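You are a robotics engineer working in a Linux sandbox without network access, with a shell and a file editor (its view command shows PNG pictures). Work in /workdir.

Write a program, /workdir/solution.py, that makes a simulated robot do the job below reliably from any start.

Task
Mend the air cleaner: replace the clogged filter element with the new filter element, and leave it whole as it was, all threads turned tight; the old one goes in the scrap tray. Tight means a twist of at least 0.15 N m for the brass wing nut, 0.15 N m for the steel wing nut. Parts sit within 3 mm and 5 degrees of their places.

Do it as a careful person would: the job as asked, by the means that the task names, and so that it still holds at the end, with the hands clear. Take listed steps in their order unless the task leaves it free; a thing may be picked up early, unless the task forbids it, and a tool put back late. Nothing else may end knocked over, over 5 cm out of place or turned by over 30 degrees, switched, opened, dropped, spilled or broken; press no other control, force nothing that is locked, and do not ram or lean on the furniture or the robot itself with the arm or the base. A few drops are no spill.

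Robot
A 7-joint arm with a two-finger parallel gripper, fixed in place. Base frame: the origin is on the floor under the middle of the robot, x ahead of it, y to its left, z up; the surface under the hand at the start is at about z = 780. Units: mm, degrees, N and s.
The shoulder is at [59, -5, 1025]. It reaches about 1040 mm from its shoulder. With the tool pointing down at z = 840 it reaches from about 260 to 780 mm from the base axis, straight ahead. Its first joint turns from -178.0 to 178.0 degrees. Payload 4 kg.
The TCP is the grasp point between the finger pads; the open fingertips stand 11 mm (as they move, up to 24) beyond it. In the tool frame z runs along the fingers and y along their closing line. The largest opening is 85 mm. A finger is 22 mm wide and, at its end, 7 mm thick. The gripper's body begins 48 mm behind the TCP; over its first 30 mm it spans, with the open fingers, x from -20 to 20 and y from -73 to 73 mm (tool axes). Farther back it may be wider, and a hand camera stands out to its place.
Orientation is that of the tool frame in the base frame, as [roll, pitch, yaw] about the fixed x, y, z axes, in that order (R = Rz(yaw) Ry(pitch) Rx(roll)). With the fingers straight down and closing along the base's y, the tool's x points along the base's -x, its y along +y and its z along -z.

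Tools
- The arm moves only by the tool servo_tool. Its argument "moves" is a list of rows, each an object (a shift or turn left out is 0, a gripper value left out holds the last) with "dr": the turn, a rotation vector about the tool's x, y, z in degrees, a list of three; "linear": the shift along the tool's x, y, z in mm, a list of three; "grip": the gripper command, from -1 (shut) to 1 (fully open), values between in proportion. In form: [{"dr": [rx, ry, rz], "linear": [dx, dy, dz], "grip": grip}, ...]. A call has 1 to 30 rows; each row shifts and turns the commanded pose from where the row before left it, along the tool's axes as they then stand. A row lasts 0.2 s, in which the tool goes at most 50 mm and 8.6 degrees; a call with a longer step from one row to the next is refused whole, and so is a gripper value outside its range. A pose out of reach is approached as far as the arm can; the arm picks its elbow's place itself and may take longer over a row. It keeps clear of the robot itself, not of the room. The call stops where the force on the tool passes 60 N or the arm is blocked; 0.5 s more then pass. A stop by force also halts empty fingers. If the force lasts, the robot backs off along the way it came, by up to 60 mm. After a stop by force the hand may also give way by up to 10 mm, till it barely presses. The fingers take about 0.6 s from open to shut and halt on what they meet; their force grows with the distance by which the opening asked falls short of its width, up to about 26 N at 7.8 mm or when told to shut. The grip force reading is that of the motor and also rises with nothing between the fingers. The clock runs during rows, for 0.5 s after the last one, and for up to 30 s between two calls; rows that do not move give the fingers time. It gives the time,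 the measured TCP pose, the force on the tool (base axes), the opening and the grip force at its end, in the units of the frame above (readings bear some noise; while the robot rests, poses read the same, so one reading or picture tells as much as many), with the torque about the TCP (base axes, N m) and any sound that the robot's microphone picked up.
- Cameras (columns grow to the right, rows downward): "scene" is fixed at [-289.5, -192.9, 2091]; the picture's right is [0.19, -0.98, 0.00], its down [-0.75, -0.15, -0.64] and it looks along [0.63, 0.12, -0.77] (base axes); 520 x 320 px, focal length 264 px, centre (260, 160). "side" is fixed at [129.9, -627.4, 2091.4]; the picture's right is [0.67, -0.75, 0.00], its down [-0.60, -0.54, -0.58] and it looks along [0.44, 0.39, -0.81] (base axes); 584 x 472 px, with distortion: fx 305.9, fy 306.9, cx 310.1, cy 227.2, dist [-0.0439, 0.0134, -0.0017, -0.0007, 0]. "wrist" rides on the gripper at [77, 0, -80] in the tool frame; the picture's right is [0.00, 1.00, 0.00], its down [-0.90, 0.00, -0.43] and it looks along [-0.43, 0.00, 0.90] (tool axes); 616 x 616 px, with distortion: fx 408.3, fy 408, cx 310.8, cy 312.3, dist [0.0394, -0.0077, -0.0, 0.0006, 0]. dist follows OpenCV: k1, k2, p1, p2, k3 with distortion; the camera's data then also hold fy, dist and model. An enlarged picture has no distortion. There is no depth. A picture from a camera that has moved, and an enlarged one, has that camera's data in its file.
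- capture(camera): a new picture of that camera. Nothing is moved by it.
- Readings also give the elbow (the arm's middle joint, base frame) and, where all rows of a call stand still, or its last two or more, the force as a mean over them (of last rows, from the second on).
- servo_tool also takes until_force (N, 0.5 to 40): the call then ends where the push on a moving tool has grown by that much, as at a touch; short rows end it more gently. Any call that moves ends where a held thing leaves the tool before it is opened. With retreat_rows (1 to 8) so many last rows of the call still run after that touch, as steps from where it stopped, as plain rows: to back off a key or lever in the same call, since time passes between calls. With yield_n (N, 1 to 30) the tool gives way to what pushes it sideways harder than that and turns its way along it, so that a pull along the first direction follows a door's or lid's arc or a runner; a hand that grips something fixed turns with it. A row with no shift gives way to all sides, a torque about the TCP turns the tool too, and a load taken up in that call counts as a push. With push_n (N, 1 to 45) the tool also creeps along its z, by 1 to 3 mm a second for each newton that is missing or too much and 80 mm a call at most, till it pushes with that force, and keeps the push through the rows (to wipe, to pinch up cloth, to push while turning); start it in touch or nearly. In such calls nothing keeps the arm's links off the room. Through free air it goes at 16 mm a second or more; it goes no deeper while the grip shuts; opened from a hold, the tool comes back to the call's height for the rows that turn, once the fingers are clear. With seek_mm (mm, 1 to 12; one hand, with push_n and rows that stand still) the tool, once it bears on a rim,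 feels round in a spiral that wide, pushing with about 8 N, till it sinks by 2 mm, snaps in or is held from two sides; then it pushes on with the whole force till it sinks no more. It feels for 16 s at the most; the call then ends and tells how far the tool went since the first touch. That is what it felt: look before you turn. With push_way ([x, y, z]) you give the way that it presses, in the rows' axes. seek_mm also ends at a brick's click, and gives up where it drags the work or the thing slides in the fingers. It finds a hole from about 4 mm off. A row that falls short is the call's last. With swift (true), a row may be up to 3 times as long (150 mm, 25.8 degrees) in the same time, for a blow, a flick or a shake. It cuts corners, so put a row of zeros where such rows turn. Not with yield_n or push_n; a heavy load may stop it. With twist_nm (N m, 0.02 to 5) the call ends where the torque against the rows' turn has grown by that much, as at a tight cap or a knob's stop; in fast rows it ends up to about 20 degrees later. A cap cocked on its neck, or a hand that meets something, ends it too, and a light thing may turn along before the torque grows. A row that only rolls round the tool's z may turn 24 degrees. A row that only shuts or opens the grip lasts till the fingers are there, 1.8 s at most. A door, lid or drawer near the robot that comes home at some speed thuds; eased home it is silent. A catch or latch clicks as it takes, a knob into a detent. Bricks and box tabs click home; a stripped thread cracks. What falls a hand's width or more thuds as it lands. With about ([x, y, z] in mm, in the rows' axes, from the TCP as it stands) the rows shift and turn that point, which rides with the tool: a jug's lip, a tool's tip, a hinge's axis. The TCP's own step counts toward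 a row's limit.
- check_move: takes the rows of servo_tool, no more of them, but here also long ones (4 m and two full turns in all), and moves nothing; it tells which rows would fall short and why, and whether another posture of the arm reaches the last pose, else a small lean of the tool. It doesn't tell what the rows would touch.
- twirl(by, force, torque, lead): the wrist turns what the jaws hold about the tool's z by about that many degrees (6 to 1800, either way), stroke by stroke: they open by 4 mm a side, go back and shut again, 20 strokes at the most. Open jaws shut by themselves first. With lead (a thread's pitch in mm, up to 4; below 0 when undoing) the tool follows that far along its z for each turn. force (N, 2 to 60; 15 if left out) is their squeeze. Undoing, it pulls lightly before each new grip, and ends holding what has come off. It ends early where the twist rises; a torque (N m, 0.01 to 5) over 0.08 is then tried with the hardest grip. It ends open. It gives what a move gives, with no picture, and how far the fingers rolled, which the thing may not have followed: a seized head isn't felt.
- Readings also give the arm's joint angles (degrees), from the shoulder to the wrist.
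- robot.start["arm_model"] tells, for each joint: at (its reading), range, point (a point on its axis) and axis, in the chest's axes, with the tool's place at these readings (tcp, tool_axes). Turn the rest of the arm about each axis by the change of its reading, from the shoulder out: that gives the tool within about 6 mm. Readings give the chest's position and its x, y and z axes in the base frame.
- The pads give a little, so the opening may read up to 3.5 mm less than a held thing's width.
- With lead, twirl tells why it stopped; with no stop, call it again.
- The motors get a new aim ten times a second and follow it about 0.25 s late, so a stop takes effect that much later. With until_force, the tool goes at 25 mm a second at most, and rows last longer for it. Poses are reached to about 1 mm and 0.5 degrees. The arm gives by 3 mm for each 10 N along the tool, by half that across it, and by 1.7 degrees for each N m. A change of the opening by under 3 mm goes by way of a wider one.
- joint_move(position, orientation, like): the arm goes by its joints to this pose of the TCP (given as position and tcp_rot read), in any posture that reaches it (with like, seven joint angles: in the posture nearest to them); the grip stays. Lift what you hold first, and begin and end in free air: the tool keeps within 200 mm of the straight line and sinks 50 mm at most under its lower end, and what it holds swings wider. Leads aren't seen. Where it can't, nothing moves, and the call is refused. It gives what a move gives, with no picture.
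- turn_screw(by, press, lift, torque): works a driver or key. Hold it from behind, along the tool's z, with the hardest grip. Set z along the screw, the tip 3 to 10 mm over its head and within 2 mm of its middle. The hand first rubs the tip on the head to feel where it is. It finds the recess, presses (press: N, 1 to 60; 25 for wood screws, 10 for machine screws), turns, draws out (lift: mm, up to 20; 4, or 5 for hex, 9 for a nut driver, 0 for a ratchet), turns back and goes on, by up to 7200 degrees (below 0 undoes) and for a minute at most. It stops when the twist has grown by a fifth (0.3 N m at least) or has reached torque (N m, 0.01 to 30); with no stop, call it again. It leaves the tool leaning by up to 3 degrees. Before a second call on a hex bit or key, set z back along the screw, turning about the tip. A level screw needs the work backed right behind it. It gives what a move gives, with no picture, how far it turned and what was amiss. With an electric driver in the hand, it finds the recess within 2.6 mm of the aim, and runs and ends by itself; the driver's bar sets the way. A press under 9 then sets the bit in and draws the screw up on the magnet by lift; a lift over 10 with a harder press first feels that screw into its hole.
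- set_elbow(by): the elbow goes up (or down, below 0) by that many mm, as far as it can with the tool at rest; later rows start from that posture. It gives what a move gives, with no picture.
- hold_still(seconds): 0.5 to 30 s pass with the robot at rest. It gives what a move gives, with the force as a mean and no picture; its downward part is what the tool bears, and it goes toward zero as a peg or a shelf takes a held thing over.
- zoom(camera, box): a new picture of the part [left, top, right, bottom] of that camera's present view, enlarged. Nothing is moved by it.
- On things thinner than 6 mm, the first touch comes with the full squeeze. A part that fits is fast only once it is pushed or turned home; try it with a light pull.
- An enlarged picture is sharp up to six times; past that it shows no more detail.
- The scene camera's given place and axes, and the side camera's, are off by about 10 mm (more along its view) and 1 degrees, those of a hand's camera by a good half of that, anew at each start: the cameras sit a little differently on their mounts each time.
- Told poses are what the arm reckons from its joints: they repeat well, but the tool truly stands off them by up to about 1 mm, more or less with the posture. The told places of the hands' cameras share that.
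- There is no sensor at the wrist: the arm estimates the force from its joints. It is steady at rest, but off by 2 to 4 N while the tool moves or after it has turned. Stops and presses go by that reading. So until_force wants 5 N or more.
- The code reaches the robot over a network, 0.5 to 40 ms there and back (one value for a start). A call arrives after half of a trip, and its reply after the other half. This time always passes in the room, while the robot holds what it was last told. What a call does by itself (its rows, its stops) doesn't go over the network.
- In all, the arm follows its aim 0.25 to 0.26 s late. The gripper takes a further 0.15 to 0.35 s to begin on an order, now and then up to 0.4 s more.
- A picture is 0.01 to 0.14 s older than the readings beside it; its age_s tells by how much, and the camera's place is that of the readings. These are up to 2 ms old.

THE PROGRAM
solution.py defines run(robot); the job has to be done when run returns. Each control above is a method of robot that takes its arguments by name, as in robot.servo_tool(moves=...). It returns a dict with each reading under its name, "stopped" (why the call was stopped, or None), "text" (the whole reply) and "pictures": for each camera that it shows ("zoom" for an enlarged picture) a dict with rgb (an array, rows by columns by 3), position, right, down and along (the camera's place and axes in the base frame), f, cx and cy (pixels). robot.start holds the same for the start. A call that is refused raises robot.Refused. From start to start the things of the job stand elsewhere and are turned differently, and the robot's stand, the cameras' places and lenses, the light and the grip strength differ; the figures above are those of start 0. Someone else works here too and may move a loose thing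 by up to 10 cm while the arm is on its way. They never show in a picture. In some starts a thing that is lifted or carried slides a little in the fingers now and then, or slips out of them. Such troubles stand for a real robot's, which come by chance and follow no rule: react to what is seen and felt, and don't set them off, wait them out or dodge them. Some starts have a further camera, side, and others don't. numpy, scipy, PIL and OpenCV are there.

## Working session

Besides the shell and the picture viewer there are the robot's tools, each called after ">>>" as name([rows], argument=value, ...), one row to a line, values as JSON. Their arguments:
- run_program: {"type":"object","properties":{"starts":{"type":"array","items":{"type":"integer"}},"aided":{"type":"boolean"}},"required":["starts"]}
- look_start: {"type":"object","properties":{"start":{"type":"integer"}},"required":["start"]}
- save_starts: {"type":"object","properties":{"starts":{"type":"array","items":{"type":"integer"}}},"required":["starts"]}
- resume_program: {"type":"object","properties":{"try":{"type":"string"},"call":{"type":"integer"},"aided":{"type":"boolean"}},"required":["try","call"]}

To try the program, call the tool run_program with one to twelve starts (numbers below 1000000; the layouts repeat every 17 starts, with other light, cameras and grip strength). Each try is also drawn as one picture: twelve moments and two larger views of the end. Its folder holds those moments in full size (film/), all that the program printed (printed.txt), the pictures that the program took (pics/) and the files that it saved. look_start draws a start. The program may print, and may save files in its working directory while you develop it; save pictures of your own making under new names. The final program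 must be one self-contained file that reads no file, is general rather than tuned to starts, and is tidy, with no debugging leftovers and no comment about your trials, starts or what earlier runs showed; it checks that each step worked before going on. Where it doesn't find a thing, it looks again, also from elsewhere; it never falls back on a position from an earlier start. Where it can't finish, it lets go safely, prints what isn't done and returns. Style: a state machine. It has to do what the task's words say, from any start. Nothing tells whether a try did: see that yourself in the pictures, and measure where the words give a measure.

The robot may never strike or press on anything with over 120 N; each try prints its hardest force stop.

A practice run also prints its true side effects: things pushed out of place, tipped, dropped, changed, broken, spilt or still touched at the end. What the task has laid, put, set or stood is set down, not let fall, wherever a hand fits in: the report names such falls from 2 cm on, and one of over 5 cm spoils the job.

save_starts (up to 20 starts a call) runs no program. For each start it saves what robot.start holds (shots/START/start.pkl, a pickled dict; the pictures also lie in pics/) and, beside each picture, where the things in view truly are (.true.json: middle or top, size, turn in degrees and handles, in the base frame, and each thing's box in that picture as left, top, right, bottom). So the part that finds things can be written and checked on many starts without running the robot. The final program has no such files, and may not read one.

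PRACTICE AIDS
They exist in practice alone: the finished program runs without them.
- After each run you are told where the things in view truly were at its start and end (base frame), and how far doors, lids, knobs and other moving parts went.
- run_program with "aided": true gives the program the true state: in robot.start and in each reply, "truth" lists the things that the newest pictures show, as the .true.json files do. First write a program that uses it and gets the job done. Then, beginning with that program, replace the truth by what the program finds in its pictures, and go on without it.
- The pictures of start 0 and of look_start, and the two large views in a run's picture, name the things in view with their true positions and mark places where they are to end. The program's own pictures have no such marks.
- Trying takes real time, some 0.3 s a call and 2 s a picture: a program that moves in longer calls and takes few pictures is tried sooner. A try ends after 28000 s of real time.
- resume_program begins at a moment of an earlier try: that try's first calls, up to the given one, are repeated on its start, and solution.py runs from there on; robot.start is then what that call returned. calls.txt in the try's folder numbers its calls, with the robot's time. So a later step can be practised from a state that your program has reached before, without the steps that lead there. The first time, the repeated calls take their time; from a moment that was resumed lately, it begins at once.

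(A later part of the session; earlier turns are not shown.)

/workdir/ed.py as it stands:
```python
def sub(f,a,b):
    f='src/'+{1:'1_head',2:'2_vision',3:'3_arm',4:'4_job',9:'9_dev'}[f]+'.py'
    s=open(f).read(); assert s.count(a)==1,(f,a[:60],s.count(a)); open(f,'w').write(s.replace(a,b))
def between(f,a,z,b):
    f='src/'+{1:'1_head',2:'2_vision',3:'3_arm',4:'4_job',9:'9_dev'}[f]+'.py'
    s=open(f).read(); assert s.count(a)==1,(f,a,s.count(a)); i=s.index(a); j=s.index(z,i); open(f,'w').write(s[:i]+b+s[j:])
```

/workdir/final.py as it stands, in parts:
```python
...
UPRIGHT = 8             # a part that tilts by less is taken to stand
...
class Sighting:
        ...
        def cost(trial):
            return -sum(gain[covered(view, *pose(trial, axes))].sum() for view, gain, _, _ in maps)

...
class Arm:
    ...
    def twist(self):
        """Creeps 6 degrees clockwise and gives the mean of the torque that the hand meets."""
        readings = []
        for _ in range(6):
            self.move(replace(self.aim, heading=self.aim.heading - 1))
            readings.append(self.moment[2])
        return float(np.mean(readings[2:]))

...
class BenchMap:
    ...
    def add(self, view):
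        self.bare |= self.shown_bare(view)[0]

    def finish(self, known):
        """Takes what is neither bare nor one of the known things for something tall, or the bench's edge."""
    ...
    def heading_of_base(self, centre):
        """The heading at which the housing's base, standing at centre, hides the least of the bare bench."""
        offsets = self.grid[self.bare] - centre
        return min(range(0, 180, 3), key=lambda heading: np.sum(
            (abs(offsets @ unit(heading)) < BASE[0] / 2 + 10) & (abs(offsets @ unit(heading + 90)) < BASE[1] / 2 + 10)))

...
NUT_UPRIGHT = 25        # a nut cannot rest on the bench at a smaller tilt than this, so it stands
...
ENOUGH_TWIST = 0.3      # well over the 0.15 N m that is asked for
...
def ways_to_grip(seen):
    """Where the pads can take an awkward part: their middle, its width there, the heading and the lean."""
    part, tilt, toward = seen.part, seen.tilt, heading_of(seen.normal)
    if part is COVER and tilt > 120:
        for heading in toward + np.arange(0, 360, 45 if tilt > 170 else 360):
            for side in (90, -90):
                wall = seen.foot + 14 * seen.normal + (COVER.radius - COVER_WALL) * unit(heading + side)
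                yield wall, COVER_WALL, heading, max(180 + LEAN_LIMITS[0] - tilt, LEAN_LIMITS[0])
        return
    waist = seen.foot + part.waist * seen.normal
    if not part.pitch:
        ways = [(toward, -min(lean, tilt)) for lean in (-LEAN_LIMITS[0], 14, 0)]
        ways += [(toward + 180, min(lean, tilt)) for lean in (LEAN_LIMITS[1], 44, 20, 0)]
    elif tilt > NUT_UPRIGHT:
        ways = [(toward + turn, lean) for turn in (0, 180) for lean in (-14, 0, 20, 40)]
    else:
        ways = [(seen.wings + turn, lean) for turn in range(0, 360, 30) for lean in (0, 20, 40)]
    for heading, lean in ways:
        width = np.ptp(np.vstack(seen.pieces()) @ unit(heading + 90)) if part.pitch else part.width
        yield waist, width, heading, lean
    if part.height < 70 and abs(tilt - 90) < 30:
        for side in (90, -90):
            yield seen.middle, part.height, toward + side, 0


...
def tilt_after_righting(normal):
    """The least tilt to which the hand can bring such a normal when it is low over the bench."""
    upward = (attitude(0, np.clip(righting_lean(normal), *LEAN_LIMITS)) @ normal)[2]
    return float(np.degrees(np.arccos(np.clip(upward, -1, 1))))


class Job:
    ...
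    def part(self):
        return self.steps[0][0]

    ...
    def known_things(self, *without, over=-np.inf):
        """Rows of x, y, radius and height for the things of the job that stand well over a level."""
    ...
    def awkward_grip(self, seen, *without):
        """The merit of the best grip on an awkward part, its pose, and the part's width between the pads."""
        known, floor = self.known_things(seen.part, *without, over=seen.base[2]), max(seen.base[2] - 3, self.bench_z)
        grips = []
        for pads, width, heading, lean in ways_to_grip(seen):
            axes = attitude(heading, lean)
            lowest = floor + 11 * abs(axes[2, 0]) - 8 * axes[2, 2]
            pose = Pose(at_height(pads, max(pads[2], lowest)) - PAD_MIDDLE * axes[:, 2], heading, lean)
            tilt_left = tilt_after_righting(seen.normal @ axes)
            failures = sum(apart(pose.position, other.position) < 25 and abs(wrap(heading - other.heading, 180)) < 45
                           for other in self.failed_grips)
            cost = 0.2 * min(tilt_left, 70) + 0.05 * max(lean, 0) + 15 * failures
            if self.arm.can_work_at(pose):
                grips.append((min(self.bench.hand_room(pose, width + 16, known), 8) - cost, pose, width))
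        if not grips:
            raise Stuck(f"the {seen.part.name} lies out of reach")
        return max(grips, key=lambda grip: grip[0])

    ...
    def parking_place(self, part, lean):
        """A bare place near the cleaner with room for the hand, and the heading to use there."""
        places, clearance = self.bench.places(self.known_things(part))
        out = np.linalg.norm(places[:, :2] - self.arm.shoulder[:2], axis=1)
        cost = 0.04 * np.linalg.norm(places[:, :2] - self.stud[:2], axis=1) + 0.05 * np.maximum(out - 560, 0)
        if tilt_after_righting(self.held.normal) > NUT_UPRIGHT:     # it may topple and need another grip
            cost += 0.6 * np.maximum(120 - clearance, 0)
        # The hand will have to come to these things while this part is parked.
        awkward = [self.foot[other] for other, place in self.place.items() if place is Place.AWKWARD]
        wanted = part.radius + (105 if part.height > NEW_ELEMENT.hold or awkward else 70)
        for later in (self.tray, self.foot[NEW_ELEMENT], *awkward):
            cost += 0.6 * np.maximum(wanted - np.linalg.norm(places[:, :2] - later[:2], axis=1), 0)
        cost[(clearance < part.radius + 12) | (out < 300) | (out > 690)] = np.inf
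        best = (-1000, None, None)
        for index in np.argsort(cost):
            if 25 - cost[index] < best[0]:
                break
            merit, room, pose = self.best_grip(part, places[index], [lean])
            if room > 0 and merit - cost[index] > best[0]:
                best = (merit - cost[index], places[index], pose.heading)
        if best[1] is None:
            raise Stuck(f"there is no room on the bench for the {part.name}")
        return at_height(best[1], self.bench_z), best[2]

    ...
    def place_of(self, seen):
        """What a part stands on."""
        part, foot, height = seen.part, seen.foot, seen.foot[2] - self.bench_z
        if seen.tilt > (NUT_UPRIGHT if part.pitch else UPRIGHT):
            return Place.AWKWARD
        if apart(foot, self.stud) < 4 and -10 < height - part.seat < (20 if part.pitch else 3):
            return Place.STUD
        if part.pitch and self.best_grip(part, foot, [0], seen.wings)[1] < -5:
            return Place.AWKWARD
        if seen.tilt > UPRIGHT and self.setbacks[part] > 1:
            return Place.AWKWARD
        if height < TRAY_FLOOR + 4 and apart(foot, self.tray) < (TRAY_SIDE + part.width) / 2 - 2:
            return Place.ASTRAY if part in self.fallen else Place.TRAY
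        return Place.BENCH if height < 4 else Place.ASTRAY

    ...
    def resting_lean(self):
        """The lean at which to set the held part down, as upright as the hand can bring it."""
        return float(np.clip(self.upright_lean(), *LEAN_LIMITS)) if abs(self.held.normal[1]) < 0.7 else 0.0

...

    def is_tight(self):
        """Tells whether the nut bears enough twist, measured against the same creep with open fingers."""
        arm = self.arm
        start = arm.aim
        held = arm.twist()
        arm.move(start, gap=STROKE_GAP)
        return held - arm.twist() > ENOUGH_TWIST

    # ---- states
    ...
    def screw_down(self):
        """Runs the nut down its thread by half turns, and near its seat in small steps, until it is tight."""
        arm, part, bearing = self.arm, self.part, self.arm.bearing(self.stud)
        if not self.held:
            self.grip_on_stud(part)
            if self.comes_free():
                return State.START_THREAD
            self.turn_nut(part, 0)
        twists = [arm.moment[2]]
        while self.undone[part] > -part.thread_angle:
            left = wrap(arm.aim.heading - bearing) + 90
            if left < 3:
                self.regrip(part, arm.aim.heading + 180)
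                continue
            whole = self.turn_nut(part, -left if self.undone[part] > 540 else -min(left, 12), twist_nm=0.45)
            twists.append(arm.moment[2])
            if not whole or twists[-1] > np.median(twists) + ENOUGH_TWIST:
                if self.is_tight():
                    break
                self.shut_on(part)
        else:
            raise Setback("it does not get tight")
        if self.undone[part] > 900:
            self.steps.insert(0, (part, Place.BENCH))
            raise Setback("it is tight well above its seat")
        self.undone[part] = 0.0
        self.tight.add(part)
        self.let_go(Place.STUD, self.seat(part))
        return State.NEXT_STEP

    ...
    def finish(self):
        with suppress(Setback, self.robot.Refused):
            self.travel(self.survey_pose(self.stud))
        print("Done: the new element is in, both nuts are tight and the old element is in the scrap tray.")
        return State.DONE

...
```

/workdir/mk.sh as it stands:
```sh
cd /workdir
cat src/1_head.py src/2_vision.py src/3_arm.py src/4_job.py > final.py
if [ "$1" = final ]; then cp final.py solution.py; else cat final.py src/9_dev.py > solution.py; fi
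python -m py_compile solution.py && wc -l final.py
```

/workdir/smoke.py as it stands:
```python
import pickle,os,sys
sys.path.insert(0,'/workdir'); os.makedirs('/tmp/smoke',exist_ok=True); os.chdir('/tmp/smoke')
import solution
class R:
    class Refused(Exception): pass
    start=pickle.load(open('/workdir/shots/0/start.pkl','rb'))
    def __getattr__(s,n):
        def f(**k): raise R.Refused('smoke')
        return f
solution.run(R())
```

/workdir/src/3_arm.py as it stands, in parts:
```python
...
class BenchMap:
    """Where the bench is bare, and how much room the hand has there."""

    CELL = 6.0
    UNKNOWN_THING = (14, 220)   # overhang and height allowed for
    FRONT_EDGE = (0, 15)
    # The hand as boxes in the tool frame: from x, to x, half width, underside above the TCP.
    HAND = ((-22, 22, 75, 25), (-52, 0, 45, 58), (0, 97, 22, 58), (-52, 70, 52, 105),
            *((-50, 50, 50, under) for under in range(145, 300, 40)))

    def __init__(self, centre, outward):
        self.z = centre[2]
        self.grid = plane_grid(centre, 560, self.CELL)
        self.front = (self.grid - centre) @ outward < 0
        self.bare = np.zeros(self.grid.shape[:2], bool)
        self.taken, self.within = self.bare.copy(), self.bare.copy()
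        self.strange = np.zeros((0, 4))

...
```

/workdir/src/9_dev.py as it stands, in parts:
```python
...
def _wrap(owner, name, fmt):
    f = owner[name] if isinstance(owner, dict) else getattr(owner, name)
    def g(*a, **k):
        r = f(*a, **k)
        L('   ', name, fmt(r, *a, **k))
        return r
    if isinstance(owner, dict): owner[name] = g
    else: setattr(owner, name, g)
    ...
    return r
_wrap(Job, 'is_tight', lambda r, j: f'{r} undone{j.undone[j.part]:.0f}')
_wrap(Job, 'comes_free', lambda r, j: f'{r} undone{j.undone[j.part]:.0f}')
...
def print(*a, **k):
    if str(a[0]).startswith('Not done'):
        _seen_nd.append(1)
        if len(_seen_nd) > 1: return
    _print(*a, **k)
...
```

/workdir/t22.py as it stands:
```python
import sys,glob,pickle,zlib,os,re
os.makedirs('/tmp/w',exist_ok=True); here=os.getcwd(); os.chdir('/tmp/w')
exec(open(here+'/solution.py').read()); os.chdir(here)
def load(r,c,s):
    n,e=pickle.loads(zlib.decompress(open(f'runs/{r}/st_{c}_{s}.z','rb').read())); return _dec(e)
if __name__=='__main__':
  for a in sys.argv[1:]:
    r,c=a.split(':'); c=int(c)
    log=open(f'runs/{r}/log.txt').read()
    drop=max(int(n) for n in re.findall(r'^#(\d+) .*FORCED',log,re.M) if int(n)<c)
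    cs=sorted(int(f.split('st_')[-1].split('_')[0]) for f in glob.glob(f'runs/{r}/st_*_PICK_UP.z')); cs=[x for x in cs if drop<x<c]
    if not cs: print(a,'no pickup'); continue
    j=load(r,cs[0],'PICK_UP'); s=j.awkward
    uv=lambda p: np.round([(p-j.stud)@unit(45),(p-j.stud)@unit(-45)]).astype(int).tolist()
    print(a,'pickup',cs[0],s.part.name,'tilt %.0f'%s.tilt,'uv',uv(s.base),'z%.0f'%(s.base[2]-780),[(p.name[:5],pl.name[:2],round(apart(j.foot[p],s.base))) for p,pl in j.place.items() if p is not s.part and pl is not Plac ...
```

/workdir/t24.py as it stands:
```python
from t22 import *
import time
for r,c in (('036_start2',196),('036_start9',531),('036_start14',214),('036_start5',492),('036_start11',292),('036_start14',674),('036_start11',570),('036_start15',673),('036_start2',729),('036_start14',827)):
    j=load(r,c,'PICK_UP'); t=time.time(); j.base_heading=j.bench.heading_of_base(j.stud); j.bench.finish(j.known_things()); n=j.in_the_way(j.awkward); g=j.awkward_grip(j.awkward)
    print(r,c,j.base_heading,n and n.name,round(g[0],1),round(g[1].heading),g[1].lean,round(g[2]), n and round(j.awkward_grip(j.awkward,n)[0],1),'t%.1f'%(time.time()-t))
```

```bash
cd /workdir && cat > e3.py <<'E'
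from ed import *
sub(4,'''        ways = [(toward + turn, lean) for turn in (0, 180) for lean in (-14, 0, 20, 40)]
    else:
        ways = [(seen.wings + turn, lean) for turn in range(0, 360, 30) for lean in (0, 20, 40)]
''','''        ways = [(toward + turn, lean) for turn in (0, 180) for lean in range(-14, 45, 14)]
    else:
        ways = [(seen.wings + turn, lean) for turn in range(0, 360, 15) for lean in range(-14, 45, 14)]
''')
sub(4,'''    if part.height < 70 and abs(tilt - 90) < 30:
        for side in (90, -90):
            yield seen.middle, part.height, toward + side, 0
''','''    if part.height < 70 and abs(tilt - 90) < 30:
        yield from ((seen.middle, part.height, toward + side, lean) for side in (90, -90) for lean in range(0, 45, 14))
''')
sub(4,"cost = 0.2 * min(tilt_left, 70) + 0.05 * max(lean, 0) + 15 * failures","cost = 0.2 * min(tilt_left, 70) + 0.05 * abs(lean) + 15 * failures")
sub(3,'''    HAND = ((-22, 22, 75, 25), (-52, 0, 45, 58), (0, 97, 22, 58), (-52, 70, 52, 105),
            *((-50, 50, 50, under) for under in range(145, 300, 40)))
''','''    HAND = ((-22, 22, 75, 25), (-52, 0, 45, 58), *((x, x + 25, 22, 58) for x in range(0, 97, 24)),
            (-52, 20, 52, 105), (20, 70, 52, 105), *((-50, 50, 50, under) for under in range(145, 300, 40)))
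''')
E
python e3.py && sed -i 's/for x in range(0, 97, 24))/for x in (0, 24, 48, 72))/' src/3_arm.py && sh mk.sh && python t24.py
```

```text
1724 final.py
036_start2 196 42 red cover -10.8 364 0 24 8.0 t0.6
036_start9 531 42 None -3.9 475 -14 18 None t0.5
036_start14 214 42 new filter element -5.1 290 0 24 3.5 t0.6
036_start5 492 48 None -1.2 43 -14 35 None t0.1
036_start11 292 48 None -5.6 317 0 46 None t0.0
036_start14 674 42 None 4.5 121 -25 46 None t0.0
036_start11 570 48 None -18.4 314 28 18 None t0.1
036_start15 673 42 None -10.8 270 0 21 None t0.3
036_start2 729 42 None -9.4 -47 42 20 None t0.1
036_start14 827 42 new filter element -8.1 340 42 35 -1.0 t0.1
```

```bash
cd /workdir && python res2.py 036_start2:196:PICK_UP 036_start9:531:PICK_UP 036_start14:214:PICK_UP 036_start5:492:PICK_UP 036_start11:292:PICK_UP 036_start11:570:PICK_UP 036_start2:729:PICK_UP 036_start14:674:PICK_UP && python smoke.py | tail -2
```

```text
1724 final.py
036_start2 real call 197
036_start9 real call 537
036_start14 real call 215
036_start5 real call 497
036_start11 real call 294
036_start11 real call 573
036_start2 real call 734
036_start14 real call 680
Not done: the brass wing nut to the stud.
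calls 581 pics 0 cpu 1
```

>>> resume_program(try="036_start2", call=197, aided=true)

```text
start 2: the program ran to its end; ended at 520 s after 57 calls; force stops 0; side effects: air nut outer is still touched; picture: runs/037_start2/film.png
truly, at the start (base frame, mm): new filter element middle [665.0, -178.0, 807.0], turned 143.0 degrees; red cover middle [566.0, -283.0, 885.0], turned -135.0 degrees; steel wing nut middle [566.0, -283.0, 942.0], turned -135.0 degrees; air scrap top [424.0, -410.0, 784.0], turned -135.0 degrees
truly, at the end (base frame, mm): new filter element middle [665.0, -178.0, 807.0], turned 143.0 degrees; foam sleeve middle [566.0, -283.0, 864.0], turned -135.0 degrees; white retaining plate middle [566.0, -283.0, 897.0], turned -135.0 degrees; red cover middle [622.0, -38.0, 827.0], turned -110.0 degrees; brass wing nut middle [583.0, -120.0, 790.0], turned 153.0 degrees; steel wing nut middle [500.0, -169.0, 812.0], turned 7.0 degrees; air scrap top [424.0, -410.0, 784.0], turned -135.0 degrees; air cleaner housing middle [566.0, -283.0, 861.0], turned -135.0 degrees; scrap tray middle [424.0, -410.0, 795.0], turned -135.0 degrees; pot of mint middle [797.0, 85.0, 871.0], turned -129.0 degrees; clay plant pot middle [827.0, -403.0, 850.0], turned -135.0 degrees; clay plant pot middle [665.0, -566.0, 850.0], turned -135.0 degrees
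RECOVERED steel wing nut [([500.0, -169.0], 802.0, 7.0, 2)]
calls 253 pics 16 cpu 5
```

>>> resume_program(try="036_start14", call=215, aided=true)

```text
start 14: the program ran to its end; ended at 547 s after 58 calls; force stops 0; side effects: air nut outer is still touched; picture: runs/038_start14/film.png
truly, at the start (base frame, mm): new filter element middle [401.0, -283.0, 807.0], turned -154.0 degrees; red cover middle [460.0, -389.0, 885.0], turned -135.0 degrees; steel wing nut middle [460.0, -389.0, 942.0], turned -135.0 degrees; air scrap top [318.0, -516.0, 784.0], turned -135.0 degrees; scrap tray middle [318.0, -516.0, 795.0], turned -135.0 degrees
truly, at the end (base frame, mm): new filter element middle [262.0, -360.0, 807.0], turned -115.0 degrees; foam sleeve middle [460.0, -389.0, 864.0], turned -135.0 degrees; white retaining plate middle [460.0, -389.0, 897.0], turned -135.0 degrees; red cover middle [550.0, -264.0, 827.0], turned -124.0 degrees; steel wing nut middle [455.0, -240.0, 815.0], turned -38.0 degrees; air scrap top [318.0, -516.0, 784.0], turned -135.0 degrees; air cleaner housing middle [460.0, -389.0, 861.0], turned -135.0 degrees; scrap tray middle [318.0, -516.0, 795.0], turned -135.0 degrees; pot of mint middle [691.0, -21.0, 871.0], turned -129.0 degrees; clay plant pot middle [721.0, -509.0, 850.0], turned -135.0 degrees; pot of mint middle [835.0, -166.0, 870.0], turned -159.0 degrees; clay plant pot middle [559.0, -672.0, 850.0], turned -135.0 degrees
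RECOVERED steel wing nut [([455.0, -240.0], 805.0, -38.0, 0)]
calls 272 pics 16 cpu 6
```

>>> resume_program(try="036_start9", call=537, aided=true)

```text
start 9: the program ran to its end; ended at 1061 s after 29 calls; force stops 0; side effects: air nut inner is still touched; picture: runs/039_start9/film.png
truly, at the start (base frame, mm): new filter element middle [396.0, -181.0, 807.0], turned -17.0 degrees; red cover middle [495.0, -283.0, 885.0], turned -135.0 degrees; steel wing nut middle [495.0, -283.0, 942.0], turned -135.0 degrees; air scrap top [354.0, -410.0, 784.0], turned -135.0 degrees; scrap tray middle [354.0, -410.0, 795.0], turned -135.0 degrees; air cleaner housing middle [495.0, -283.0, 861.0], turned -135.0 degrees
truly, at the end (base frame, mm): new filter element middle [396.0, -181.0, 807.0], turned -17.0 degrees; white retaining plate middle [495.0, -283.0, 897.0], turned -135.0 degrees; red cover middle [585.0, -157.0, 827.0], turned -137.0 degrees; brass wing nut middle [304.0, -272.0, 815.0], turned -33.0 degrees; steel wing nut middle [634.0, -217.0, 790.0], turned 160.0 degrees; air scrap top [354.0, -410.0, 784.0], turned -135.0 degrees; scrap tray middle [354.0, -410.0, 795.0], turned -135.0 degrees; air cleaner housing middle [495.0, -283.0, 861.0], turned -135.0 degrees; clay plant pot middle [594.0, -566.0, 850.0], turned -135.0 degrees
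RECOVERED brass wing nut [([304.0, -272.0], 805.0, -33.0, 0)]
calls 560 pics 7 cpu 4
```

>>> resume_program(try="036_start5", call=497, aided=true)

```text
start 5: the program ran to its end; ended at 990 s after 16 calls; force stops 0; side effects: air cover on the floor; picture: runs/040_start5/film.png
truly, at the start (base frame, mm): new filter element middle [578.0, -178.0, 807.0], turned -56.0 degrees; red cover middle [495.0, -424.0, 885.0], turned -135.0 degrees; steel wing nut middle [495.0, -424.0, 942.0], turned -135.0 degrees; air scrap top [354.0, -551.0, 784.0], turned -135.0 degrees
truly, at the end (base frame, mm): new filter element middle [578.0, -178.0, 807.0], turned -56.0 degrees; foam sleeve middle [495.0, -424.0, 864.0], turned -135.0 degrees; white retaining plate middle [495.0, -424.0, 897.0], turned -135.0 degrees; red cover middle [707.0, -117.0, 47.0], turned -142.0 degrees; brass wing nut middle [675.0, -297.0, 790.0], turned -101.0 degrees; steel wing nut middle [441.0, -286.0, 790.0], turned 143.0 degrees; air scrap top [354.0, -551.0, 784.0], turned -135.0 degrees; air cleaner housing middle [495.0, -424.0, 861.0], turned -135.0 degrees; pot of mint middle [871.0, -201.0, 870.0], turned -159.0 degrees; pot of mint middle [726.0, -57.0, 871.0], turned -129.0 degrees; clay plant pot middle [757.0, -544.0, 850.0], turned -135.0 degrees; pot of mint middle [1011.0, -334.0, 878.0], turned -155.0 degrees; scrap tray middle [354.0, -551.0, 795.0], turned -135.0 degrees; clay plant pot middle [594.0, -707.0, 850.0], turned -135.0 degrees
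RECOVERED brass wing nut [([675.0, -297.0], 780.0, -101.0, 0)]
calls 508 pics 3 cpu 1
```

```bash
cd /workdir && rm -rf src_v5 && cp -r src src_v5 && tail -c 600 solution.py | head -20 && ls runs | tail -4
```

```text
); _run0(robot)
_first=[]
def _HOOK(job,n):
    if not _first and n!='FIND_CLEANER':
        _first.append(job.part); job.base_heading=job.bench.heading_of_base(job.stud); job.bench.finish(job.known_things()); job.arm.twisted=False; job.setbacks.clear()
    if _first and (n=='FIT' or n in ('TAKE_OFF','FETCH') and job.part is not _first[0] and job.place[_first[0]] is not Place.AWKWARD):
        print('RECOVERED',_first[0].name,[v for k,v in job.robot.T.items() if _first[0].name in k]); return State.DONE
    if n=='GIVE_UP': print('LIES',[v for k,v in job.robot.T.items() if job.part.name in k])
037_start2
038_start14
039_start9
040_start5
```

>>> resume_program(try="036_start11", call=294, aided=true)

```text
start 11: the program ran to its end; ended at 698 s after 58 calls; force stops 0; side effects: air cover is still touched; picture: runs/041_start11/film.png
truly, at the start (base frame, mm): new filter element middle [515.0, -58.0, 807.0], turned 168.0 degrees; red cover middle [530.0, -247.0, 885.0], turned -135.0 degrees; steel wing nut middle [530.0, -247.0, 942.0], turned -135.0 degrees; air scrap top [389.0, -375.0, 784.0], turned -135.0 degrees; scrap tray middle [389.0, -375.0, 795.0], turned -135.0 degrees
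truly, at the end (base frame, mm): new filter element middle [515.0, -58.0, 807.0], turned 168.0 degrees; foam sleeve middle [532.0, -249.0, 864.0], turned -137.0 degrees; white retaining plate middle [531.0, -248.0, 897.0], turned -135.0 degrees; red cover middle [634.0, -132.0, 853.0], turned 89.0 degrees; brass wing nut middle [410.0, -139.0, 790.0], turned 129.0 degrees; steel wing nut middle [381.0, -230.0, 790.0], turned 145.0 degrees; air scrap top [389.0, -375.0, 784.0], turned -135.0 degrees; air cleaner housing middle [531.0, -248.0, 861.0], turned -135.0 degrees; pot of mint middle [761.0, 120.0, 871.0], turned -129.0 degrees; clay plant pot middle [792.0, -368.0, 850.0], turned -135.0 degrees; pot of mint middle [906.0, -24.0, 870.0], turned -159.0 degrees; scrap tray middle [389.0, -375.0, 795.0], turned -135.0 degrees; clay plant pot middle [629.0, -530.0, 850.0], turned -135.0 degrees; pot of mint middle [1046.0, -157.0, 878.0], turned -155.0 degrees
Setback with the red cover: it does not stand where it was put.
RECOVERED red cover [([634.0, -132.0], 806.0, 89.0, 0)]
calls 350 pics 14 cpu 9
```

>>> resume_program(try="036_start11", call=573, aided=true)

```text
start 11: the program ran to its end; ended at 1390 s after 115 calls; force stops 0; side effects: none; picture: runs/042_start11/film.png
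truly, at the start (base frame, mm): new filter element middle [515.0, -58.0, 807.0], turned 168.0 degrees; red cover middle [530.0, -247.0, 885.0], turned -135.0 degrees; steel wing nut middle [530.0, -247.0, 942.0], turned -135.0 degrees; air scrap top [389.0, -375.0, 784.0], turned -135.0 degrees; scrap tray middle [389.0, -375.0, 795.0], turned -135.0 degrees
truly, at the end (base frame, mm): new filter element middle [515.0, -58.0, 807.0], turned 168.0 degrees; foam sleeve middle [532.0, -249.0, 864.0], turned -137.0 degrees; white retaining plate middle [531.0, -248.0, 897.0], turned -135.0 degrees; red cover middle [254.0, -358.0, 822.0], turned -154.0 degrees; brass wing nut middle [463.0, -213.0, 796.0], turned 135.0 degrees; steel wing nut middle [381.0, -230.0, 790.0], turned 145.0 degrees; air scrap top [389.0, -375.0, 784.0], turned -135.0 degrees; air cleaner housing middle [530.0, -247.0, 861.0], turned -135.0 degrees; scrap tray middle [389.0, -375.0, 795.0], turned -135.0 degrees; clay plant pot middle [629.0, -530.0, 850.0], turned -135.0 degrees; clay plant pot middle [792.0, -368.0, 850.0], turned -135.0 degrees
Setback with the brass wing nut: the fingers do not get down round it.
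Setback with the brass wing nut: the fingers do not get down round it.
Setback with the brass wing nut: the fingers do not get down round it.
Setback with the brass wing nut: the fingers do not get down round it.
Setback with the brass wing nut: the fingers do not get down round it.
Setback with the brass wing nut: the fingers do not get down round it.
Setback with the brass wing nut: the fingers do not get down round it.
Setback with the brass wing nut: the fingers do not get down round it.
Setback with the brass wing nut: the fingers do not get down round it.
Setback with the brass wing nut: the fingers do not get down round it.
LIES [([463.0, -213.0], 777.0, 135.0, 75)]
Not done: the brass wing nut to the stud.
calls 685 pics 27 cpu 38
```

>>> resume_program(try="036_start14", call=680, aided=true)

```text
start 14: the program ran to its end; ended at 1374 s after 28 calls; force stops 0; side effects: air cover on the floor; air cover was dropped, not set down; picture: runs/043_start14/film.png
truly, at the start (base frame, mm): new filter element middle [401.0, -283.0, 807.0], turned -154.0 degrees; red cover middle [460.0, -389.0, 885.0], turned -135.0 degrees; steel wing nut middle [460.0, -389.0, 942.0], turned -135.0 degrees; air scrap top [318.0, -516.0, 784.0], turned -135.0 degrees; scrap tray middle [318.0, -516.0, 795.0], turned -135.0 degrees
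truly, at the end (base frame, mm): new filter element middle [398.0, -264.0, 807.0], turned -148.0 degrees; foam sleeve middle [460.0, -389.0, 864.0], turned -135.0 degrees; white retaining plate middle [460.0, -389.0, 897.0], turned -135.0 degrees; red cover middle [658.0, -98.0, 43.0], turned 56.0 degrees; brass wing nut middle [347.0, -374.0, 790.0], turned -41.0 degrees; air scrap top [318.0, -516.0, 784.0], turned -135.0 degrees; pot of mint middle [691.0, -21.0, 871.0], turned -129.0 degrees; pot of mint middle [835.0, -166.0, 870.0], turned -159.0 degrees; air cleaner housing middle [460.0, -389.0, 861.0], turned -135.0 degrees; clay plant pot middle [721.0, -509.0, 850.0], turned -135.0 degrees
Setback with the red cover: the fingers shut to 0 mm.
Stuck: the red cover was not found.
LIES [([658.0, -98.0], -2.0, 56.0, 91)]
Not done: the red cover to the stud.
calls 702 pics 10 cpu 22
```

```bash
cd /workdir && sh mk.sh final && python smoke.py | tail -2 && cmp final.py solution.py && echo same
```

```text
1724 final.py
Not done: the red cover to the stud.
Not done: the steel wing nut to the stud.
same
```

>>> run_program(starts=[200,201,202,203,204,205])

```text
start 200: the program ran to its end; ended at 1196 s after 668 calls; force stops 0; side effects: none; picture: runs/044_start200/film.png
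truly, at the start (base frame, mm): new filter element middle [736.0, -269.0, 807.0], turned 28.0 degrees; red cover middle [601.0, -318.0, 885.0], turned -135.0 degrees; steel wing nut middle [601.0, -318.0, 942.0], turned -135.0 degrees; air scrap top [460.0, -445.0, 784.0], turned -135.0 degrees
truly, at the end (base frame, mm): new filter element middle [602.0, -319.0, 865.0], turned 2.0 degrees; red cover middle [601.0, -319.0, 885.0], turned -135.0 degrees; steel wing nut middle [601.0, -318.0, 942.0], turned 15.0 degrees; clogged filter element middle [454.0, -440.0, 811.0], turned -152.0 degrees; air scrap top [460.0, -445.0, 784.0], turned -135.0 degrees; air cleaner housing middle [601.0, -318.0, 861.0], turned -135.0 degrees; scrap tray middle [460.0, -445.0, 795.0], turned -135.0 degrees; clay plant pot middle [863.0, -438.0, 850.0], turned -135.0 degrees; clay plant pot middle [700.0, -601.0, 850.0], turned -135.0 degrees
Setback with the steel wing nut: a move was stopped in row 12: the held thing left the tool.
Setback with the new filter element: a move was stopped in row 9: the held thing left the tool.
Setback with the foam sleeve: it is not where it was.
Done: the new element is in, both nuts are tight and the old element is in the scrap tray.

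start 201: the program ran to its end; ended at 1044 s after 565 calls; force stops 0; side effects: none; picture: runs/044_start201/film.png
truly, at the start (base frame, mm): new filter element middle [401.0, -283.0, 807.0], turned -154.0 degrees; red cover middle [460.0, -389.0, 885.0], turned -135.0 degrees; steel wing nut middle [460.0, -389.0, 942.0], turned -135.0 degrees; air scrap top [318.0, -516.0, 784.0], turned -135.0 degrees; scrap tray middle [318.0, -516.0, 795.0], turned -135.0 degrees; air cleaner housing middle [460.0, -389.0, 861.0], turned -135.0 degrees
truly, at the end (base frame, mm): new filter element middle [460.0, -389.0, 865.0], turned -175.0 degrees; red cover middle [460.0, -389.0, 885.0], turned -135.0 degrees; steel wing nut middle [460.0, -389.0, 942.0], turned 12.0 degrees; clogged filter element middle [318.0, -513.0, 811.0], turned -154.0 degrees; air scrap top [318.0, -516.0, 784.0], turned -135.0 degrees; air cleaner housing middle [460.0, -389.0, 861.0], turned -135.0 degrees; scrap tray middle [318.0, -516.0, 795.0], turned -135.0 degrees; clay plant pot middle [721.0, -509.0, 850.0], turned -135.0 degrees; clay plant pot middle [559.0, -672.0, 850.0], turned -135.0 degrees
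Done: the new element is in, both nuts are tight and the old element is in the scrap tray.

start 202: the program ran to its end; ended at 1043 s after 586 calls; force stops 0; side effects: none; picture: runs/044_start202/film.png
truly, at the start (base frame, mm): new filter element middle [611.0, -174.0, 807.0], turned -5.0 degrees; red cover middle [566.0, -353.0, 885.0], turned -135.0 degrees; steel wing nut middle [566.0, -353.0, 942.0], turned -135.0 degrees; air scrap top [424.0, -481.0, 784.0], turned -135.0 degrees
truly, at the end (base frame, mm): new filter element middle [565.0, -353.0, 865.0], turned -22.0 degrees; red cover middle [566.0, -354.0, 885.0], turned -136.0 degrees; steel wing nut middle [566.0, -353.0, 942.0], turned -176.0 degrees; clogged filter element middle [434.0, -481.0, 811.0], turned -153.0 degrees; air scrap top [424.0, -481.0, 784.0], turned -135.0 degrees; air cleaner housing middle [566.0, -353.0, 861.0], turned -135.0 degrees; scrap tray middle [424.0, -481.0, 795.0], turned -135.0 degrees; clay plant pot middle [827.0, -474.0, 850.0], turned -135.0 degrees; clay plant pot middle [665.0, -636.0, 850.0], turned -135.0 degrees
Done: the new element is in, both nuts are tight and the old element is in the scrap tray.

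start 203: the program ran to its end; ended at 1035 s after 606 calls; force stops 0; side effects: none; picture: runs/044_start203/film.png
truly, at the start (base frame, mm): new filter element middle [591.0, -300.0, 807.0], turned 31.0 degrees; red cover middle [460.0, -460.0, 885.0], turned -135.0 degrees; steel wing nut middle [460.0, -460.0, 942.0], turned -135.0 degrees; air scrap top [318.0, -587.0, 784.0], turned -135.0 degrees; scrap tray middle [318.0, -587.0, 795.0], turned -135.0 degrees
truly, at the end (base frame, mm): new filter element middle [459.0, -459.0, 865.0], turned -4.0 degrees; red cover middle [460.0, -460.0, 885.0], turned -135.0 degrees; steel wing nut middle [459.0, -459.0, 942.0], turned 7.0 degrees; clogged filter element middle [318.0, -585.0, 811.0], turned -152.0 degrees; air scrap top [318.0, -587.0, 784.0], turned -135.0 degrees; air cleaner housing middle [459.0, -459.0, 861.0], turned -135.0 degrees; scrap tray middle [318.0, -587.0, 795.0], turned -135.0 degrees; clay plant pot middle [721.0, -580.0, 850.0], turned -135.0 degrees; clay plant pot middle [559.0, -742.0, 850.0], turned -135.0 degrees
Done: the new element is in, both nuts are tight and the old element is in the scrap tray.

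start 204: the program ran to its end; ended at 1047 s after 583 calls; force stops 0; side effects: none; picture: runs/044_start204/film.png
truly, at the start (base frame, mm): new filter element middle [504.0, -196.0, 807.0], turned -98.0 degrees; red cover middle [354.0, -353.0, 885.0], turned -135.0 degrees; steel wing nut middle [354.0, -353.0, 942.0], turned -135.0 degrees; air scrap top [212.0, -481.0, 784.0], turned -135.0 degrees; scrap tray middle [212.0, -481.0, 795.0], turned -135.0 degrees
truly, at the end (base frame, mm): new filter element middle [353.0, -353.0, 865.0], turned -125.0 degrees; red cover middle [354.0, -354.0, 885.0], turned -135.0 degrees; steel wing nut middle [354.0, -353.0, 942.0], turned -15.0 degrees; clogged filter element middle [212.0, -477.0, 811.0], turned -157.0 degrees; air scrap top [212.0, -481.0, 784.0], turned -135.0 degrees; air cleaner housing middle [354.0, -353.0, 861.0], turned -135.0 degrees; scrap tray middle [212.0, -481.0, 795.0], turned -135.0 degrees; clay plant pot middle [615.0, -474.0, 850.0], turned -135.0 degrees; clay plant pot middle [453.0, -636.0, 850.0], turned -135.0 degrees
Done: the new element is in, both nuts are tight and the old element is in the scrap tray.

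start 205: the program ran to its end; ended at 1033 s after 594 calls; force stops 0; side effects: none; picture: runs/044_start205/film.png
truly, at the start (base frame, mm): new filter element middle [367.0, -221.0, 807.0], turned 120.0 degrees; red cover middle [460.0, -318.0, 885.0], turned -135.0 degrees; steel wing nut middle [460.0, -318.0, 942.0], turned -135.0 degrees; air scrap top [318.0, -445.0, 784.0], turned -135.0 degrees; air cleaner housing middle [460.0, -318.0, 861.0], turned -135.0 degrees; scrap tray middle [318.0, -445.0, 795.0], turned -135.0 degrees
truly, at the end (base frame, mm): new filter element middle [460.0, -319.0, 865.0], turned 117.0 degrees; red cover middle [461.0, -318.0, 885.0], turned -135.0 degrees; steel wing nut middle [460.0, -318.0, 942.0], turned -173.0 degrees; clogged filter element middle [308.0, -440.0, 811.0], turned -157.0 degrees; air scrap top [318.0, -445.0, 784.0], turned -135.0 degrees; air cleaner housing middle [460.0, -318.0, 861.0], turned -135.0 degrees; scrap tray middle [318.0, -445.0, 795.0], turned -135.0 degrees; clay plant pot middle [721.0, -438.0, 850.0], turned -135.0 degrees; clay plant pot middle [559.0, -601.0, 850.0], turned -135.0 degrees
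Done: the new element is in, both nuts are tight and the old element is in the scrap tray.
```

```bash
cd /workdir && ls runs/044_start200 runs/044_start200/film && sed -n 1,3p runs/044_start200/calls.txt | cut -c1-300 && tail -22 runs/044_start201/calls.txt | cut -c1-200; echo; cut -c1-230 runs/043_start14/log.txt | head -24
```

```text
runs/044_start200:
calls.txt
film
film.png
pics
printed.txt
solution.py

runs/044_start200/film:
00_0s.png
01_40s.png
02_83s.png
03_130s.png
04_188s.png
05_274s.png
06_427s.png
07_594s.png
08_773s.png
09_905s.png
10_1074s.png
11_1196s.png
1 5.5 s joint_move
2 5.5 s capture
3 5.6 s zoom
544 1019.9 s servo_tool
545 1020.6 s servo_tool
546 1021.8 s servo_tool
547 1022.9 s servo_tool
548 1022.9 s zoom
549 1024.5 s servo_tool
550 1026.5 s servo_tool
551 1026.5 s zoom
552 1027.8 s servo_tool
553 1027.9 s zoom
554 1029.8 s servo_tool
555 1029.8 s zoom
556 1033.4 s servo_tool
557 1033.4 s capture
558 1034.5 s servo_tool
559 1036.4 s servo_tool
560 1036.5 s zoom
561 1038.0 s servo_tool
562 1038.0 s zoom
563 1040.5 s servo_tool
564 1040.5 s zoom
565 1044.3 s servo_tool

== PICK_UP 09:44:32 red cover call 674 bench 780.1 stud [ 459.65 -389.2   780.1 ]
    in_the_way (None, (4.541316997513265, Pose(position=array([ 423.17, -206.19,  835.82]), heading=120.81139751767412, lean=-25, roll=0.0), 45.8))
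#675 servo t1311 n24 lin[22.8, -189.4, -13.9] dr[0.0, -49.9, -157.4] g[62]  p[418.0, -197.9, 979.1] r[179.9, 25.0, 121.0] F[1.0, -2.6, 0.8] Mz-0.23 gap62.1 J3,7 60,12,135  
      TRUE new filter element [398.0, -264.0] 780.0 -148.0 0
      TRUE foam sleeve [460.0, -389.0] 838.0 -135.0 0
      TRUE white retaining plate [460.0, -389.0] 893.0 -135.0 0
      TRUE red cover [658.0, -98.0] -2.0 56.0 91
      TRUE brass wing nut [347.0, -374.0] 780.0 -41.0 0
      TRUE steel wing nut [391.0, -336.0] 780.0 -40.0 0
      TRUE air cleaner housing [460.0, -389.0] 780.0 -135.0 0
      TRUE scrap tray [318.0, -516.0] 780.0 -135.0 0
#676 servo t1317 n29 lin[60.5, 0.2, 131.2] dr[0.0, 0.0, 0.0] {'until_force': 10} p[417.4, -198.1, 834.9] r[180.0, 24.9, 120.8] F[0.1, 0.0, 0.4] Mz-0.03 gap62.1 J3,7 36,-5,145  
#677 servo t1319 n4 lin[-8.2, 0.0, 3.7] dr[0.0, 0.0, 0.0] {'until_force': 8} p[422.6, -206.3, 836.0] r[180.0, 24.9, 120.8] F[-0.6, 1.2, -1.8] Mz0.1 gap62.1 J3,7 35,-4,145  
#678 servo t1320 n1 lin[0, 0, 0] dr[0, 0, 0] g[0]  p[422.6, -206.2, 835.4] r[179.9, 24.9, 120.8] F[-0.5, 1.6, -1.1] Mz0.05 gap0.0 J3,7 34,-4,145  
!! Setback the fingers shut to 0 mm
== TAKE_STOCK 09:44:37 red cover call 678 bench 780.1 stud [ 459.65 -389.2   780.1 ]
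#679 servo t1321 n1 lin[0, 0, 0] dr[0, 0, 0] g[64]  p[422.7, -206.2, 835.4] r[179.9, 24.9, 120.8] F[-0.4, 1.6, -0.8] Mz0.04 gap63.9 J3,7 34,-4,145  
#680 servo t1328 n30 lin[-32.9, 0.0, -143.3] dr[0.0, 25.0, 0.0] {'until_force': 15} p[422.7, -206.8, 984.1] r[179.9, 0.1, 120.8] F[-0.5, -0.6, 0.2] Mz0.13 gap63.7 J3,7 31,-11,162  
== LOCATE 09:44:40 red cover call 680 bench 780.1 stud [ 459.65 -389.2   780.1 ]
#681 servo t1329 n1 lin[0, 0, 0] dr[0, 0, 0] g[85]  p[423.1, -206.5, 984.3] r[179.9, 0.1, 120.8] F[-0.3, -0.8, 0.1] Mz0.13 gap85.1 J3,7 31,-11,162  
#682 servo t1334 n21 lin[-7.3, 8.2, -35.3] dr[-32.9, 25.0, 148.6]  p[417.8, -228.7, 1017.8] r[-179.6, -25.0, -32.8] F[-1.3, 0.9, -0.2] Mz-0.05 gap85.1 J3,7 68,-5,6  
#683 zoom pic1 [195, 186, 447, 438]
#684 servo t1336 n4 lin[-26.0, -102.1, -12.2] dr[6.1, 0.0, -13.0]  p[439.2, -124.9, 1018.0] r[179.8, -25.1, -18.3] F[-0.6, 0.6, -0.9] Mz0.05 gap85.1 J3,7 55,8,-7  
#685 zoom pic2 [352, 170, 604, 422]
```

View /workdir/runs/044_start200/film.png

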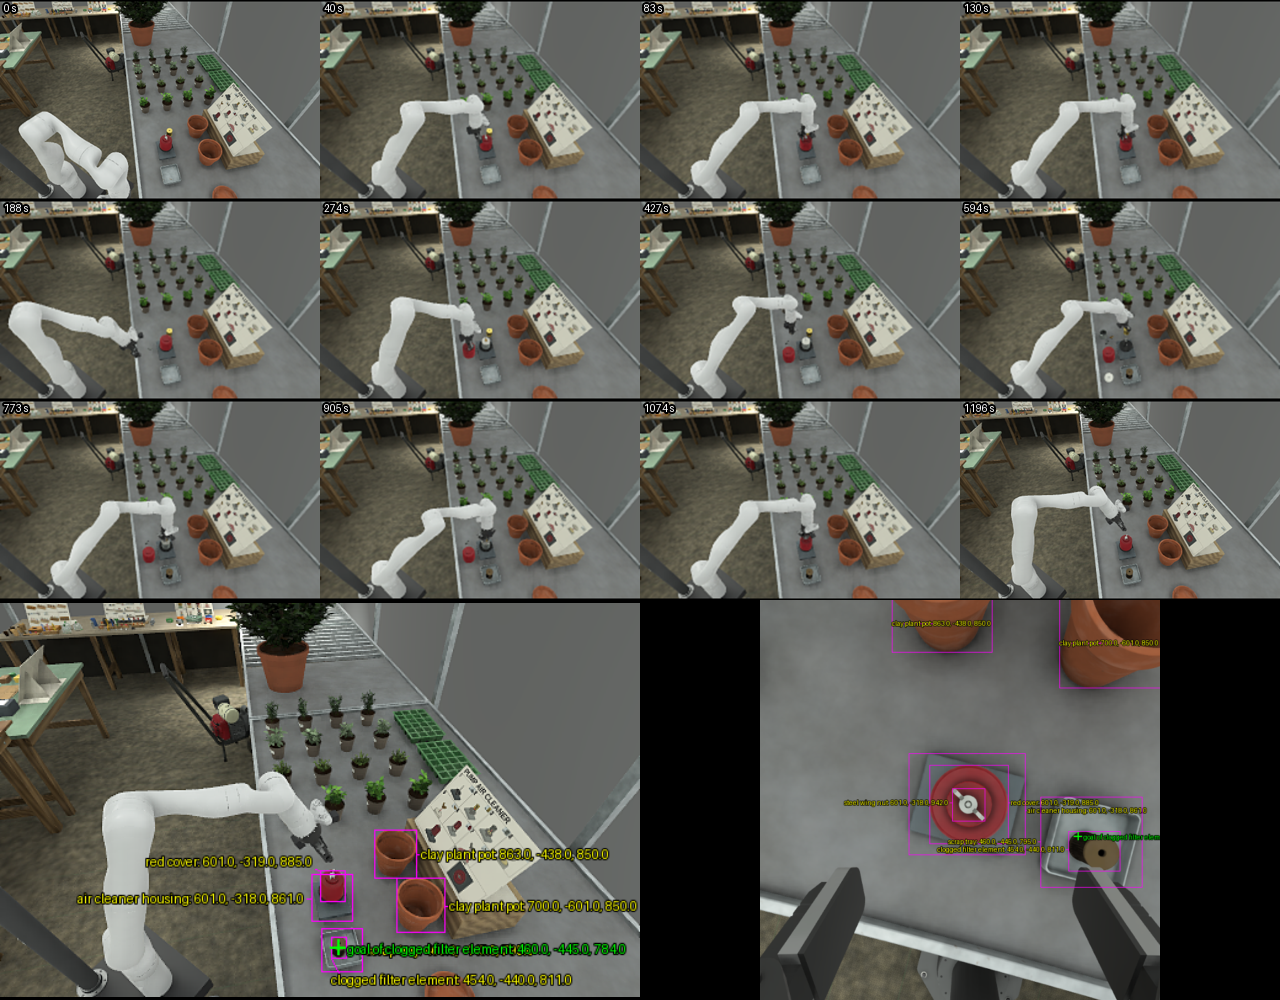

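```bash
cd /workdir && cat > e4.py <<'E'
from ed import *
sub(4,"if tilt_after_righting(self.held.normal) > NUT_UPRIGHT:     # it may topple and need another grip","if tilt_after_righting(self.held.normal) > UPRIGHT:     # it may topple and need another grip")
sub(4,'''        cost[(clearance < part.radius + 12) | (out < 300) | (out > 690)] = np.inf
        best = (-1000, None, None)
        for index in np.argsort(cost):
''','''        usable = np.flatnonzero((clearance > part.radius + 12) & (out > 300) & (out < 690))
        best = (-np.inf, None, None)
        for index in usable[np.argsort(cost[usable])]:
''')
sub(4,'''        """What a part stands on."""
''','''        """What a part stands on. A nut that seems to tilt a little is taken to stand, until that has failed."""
''')
sub(4,'''    def is_tight(self):
        """Tells whether the nut bears enough twist, measured against the same creep with open fingers."""
''','''    def twist_borne(self):
        """The twist that the gripped nut bears, measured against the same creep with open fingers."""
''')
sub(4,"        return held - arm.twist() > ENOUGH_TWIST\n","        return held - arm.twist()\n")
sub(4,'''                if self.is_tight():
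                    break
''','''                twist = self.twist_borne()
                if twist > ENOUGH_TWIST:
                    break
''')
sub(4,'''        self.undone[part] = 0.0
        self.tight.add(part)
''','''        print(f"The {part.name} is tight at {twist:.2f} N m.")
        self.undone[part] = 0.0
        self.tight.add(part)
''')
sub(9,"_wrap(Job, 'is_tight',","_wrap(Job, 'twist_borne',")
E
python e4.py && sh mk.sh final && python smoke.py | tail -2 && python -m pyflakes final.py 2>&1 | head; awk 'length>120' final.py | wc -l; grep -n -i -E "start [0-9]|trial|debug|run [0-9]|truth|open\(" final.py | head; rm -rf src_v6; cp -r src src_v6; python - <<'E'
import re
s=open('/workdir/final.py').read()
for n in re.findall(r'^\s*def (\w+)',s,re.M)+re.findall(r'^([A-Z_]{3,}) =',s,re.M):
    if len(re.findall(r'\b'+n+r'\b',s))<2 and n.upper() not in s and n!='__init__': print('unused',n)
E
sh mk.sh >/dev/null; cat > t26.py <<'E'
from t22 import *
import time
for r,c in (('036_start2',104),('036_start2',163)):
    j=load(r,c,'SET_DOWN'); j.base_heading=j.bench.heading_of_base(j.stud); j.bench.finish(j.known_things()); t=time.time(); print(j.part.name,j.parking_place(j.part,j.resting_lean()),round(time.time()-t,1))
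E
python t26.py; sh mk.sh final
```

```text
1726 final.py
Not done: the red cover to the stud.
Not done: the steel wing nut to the stud.
python3.13: No module named pyflakes
0
428:        def cost(trial):
429:            return -sum(gain[covered(view, *pose(trial, axes))].sum() for view, gain, _, _ in maps)
red cover (array([ 451.66, -216.72,  780.  ]), np.float64(-28.945697607050555)) 0.0
brass wing nut (array([ 583.66, -132.72,  780.  ]), np.float64(-14.211269228015937)) 0.1
1726 final.py
```

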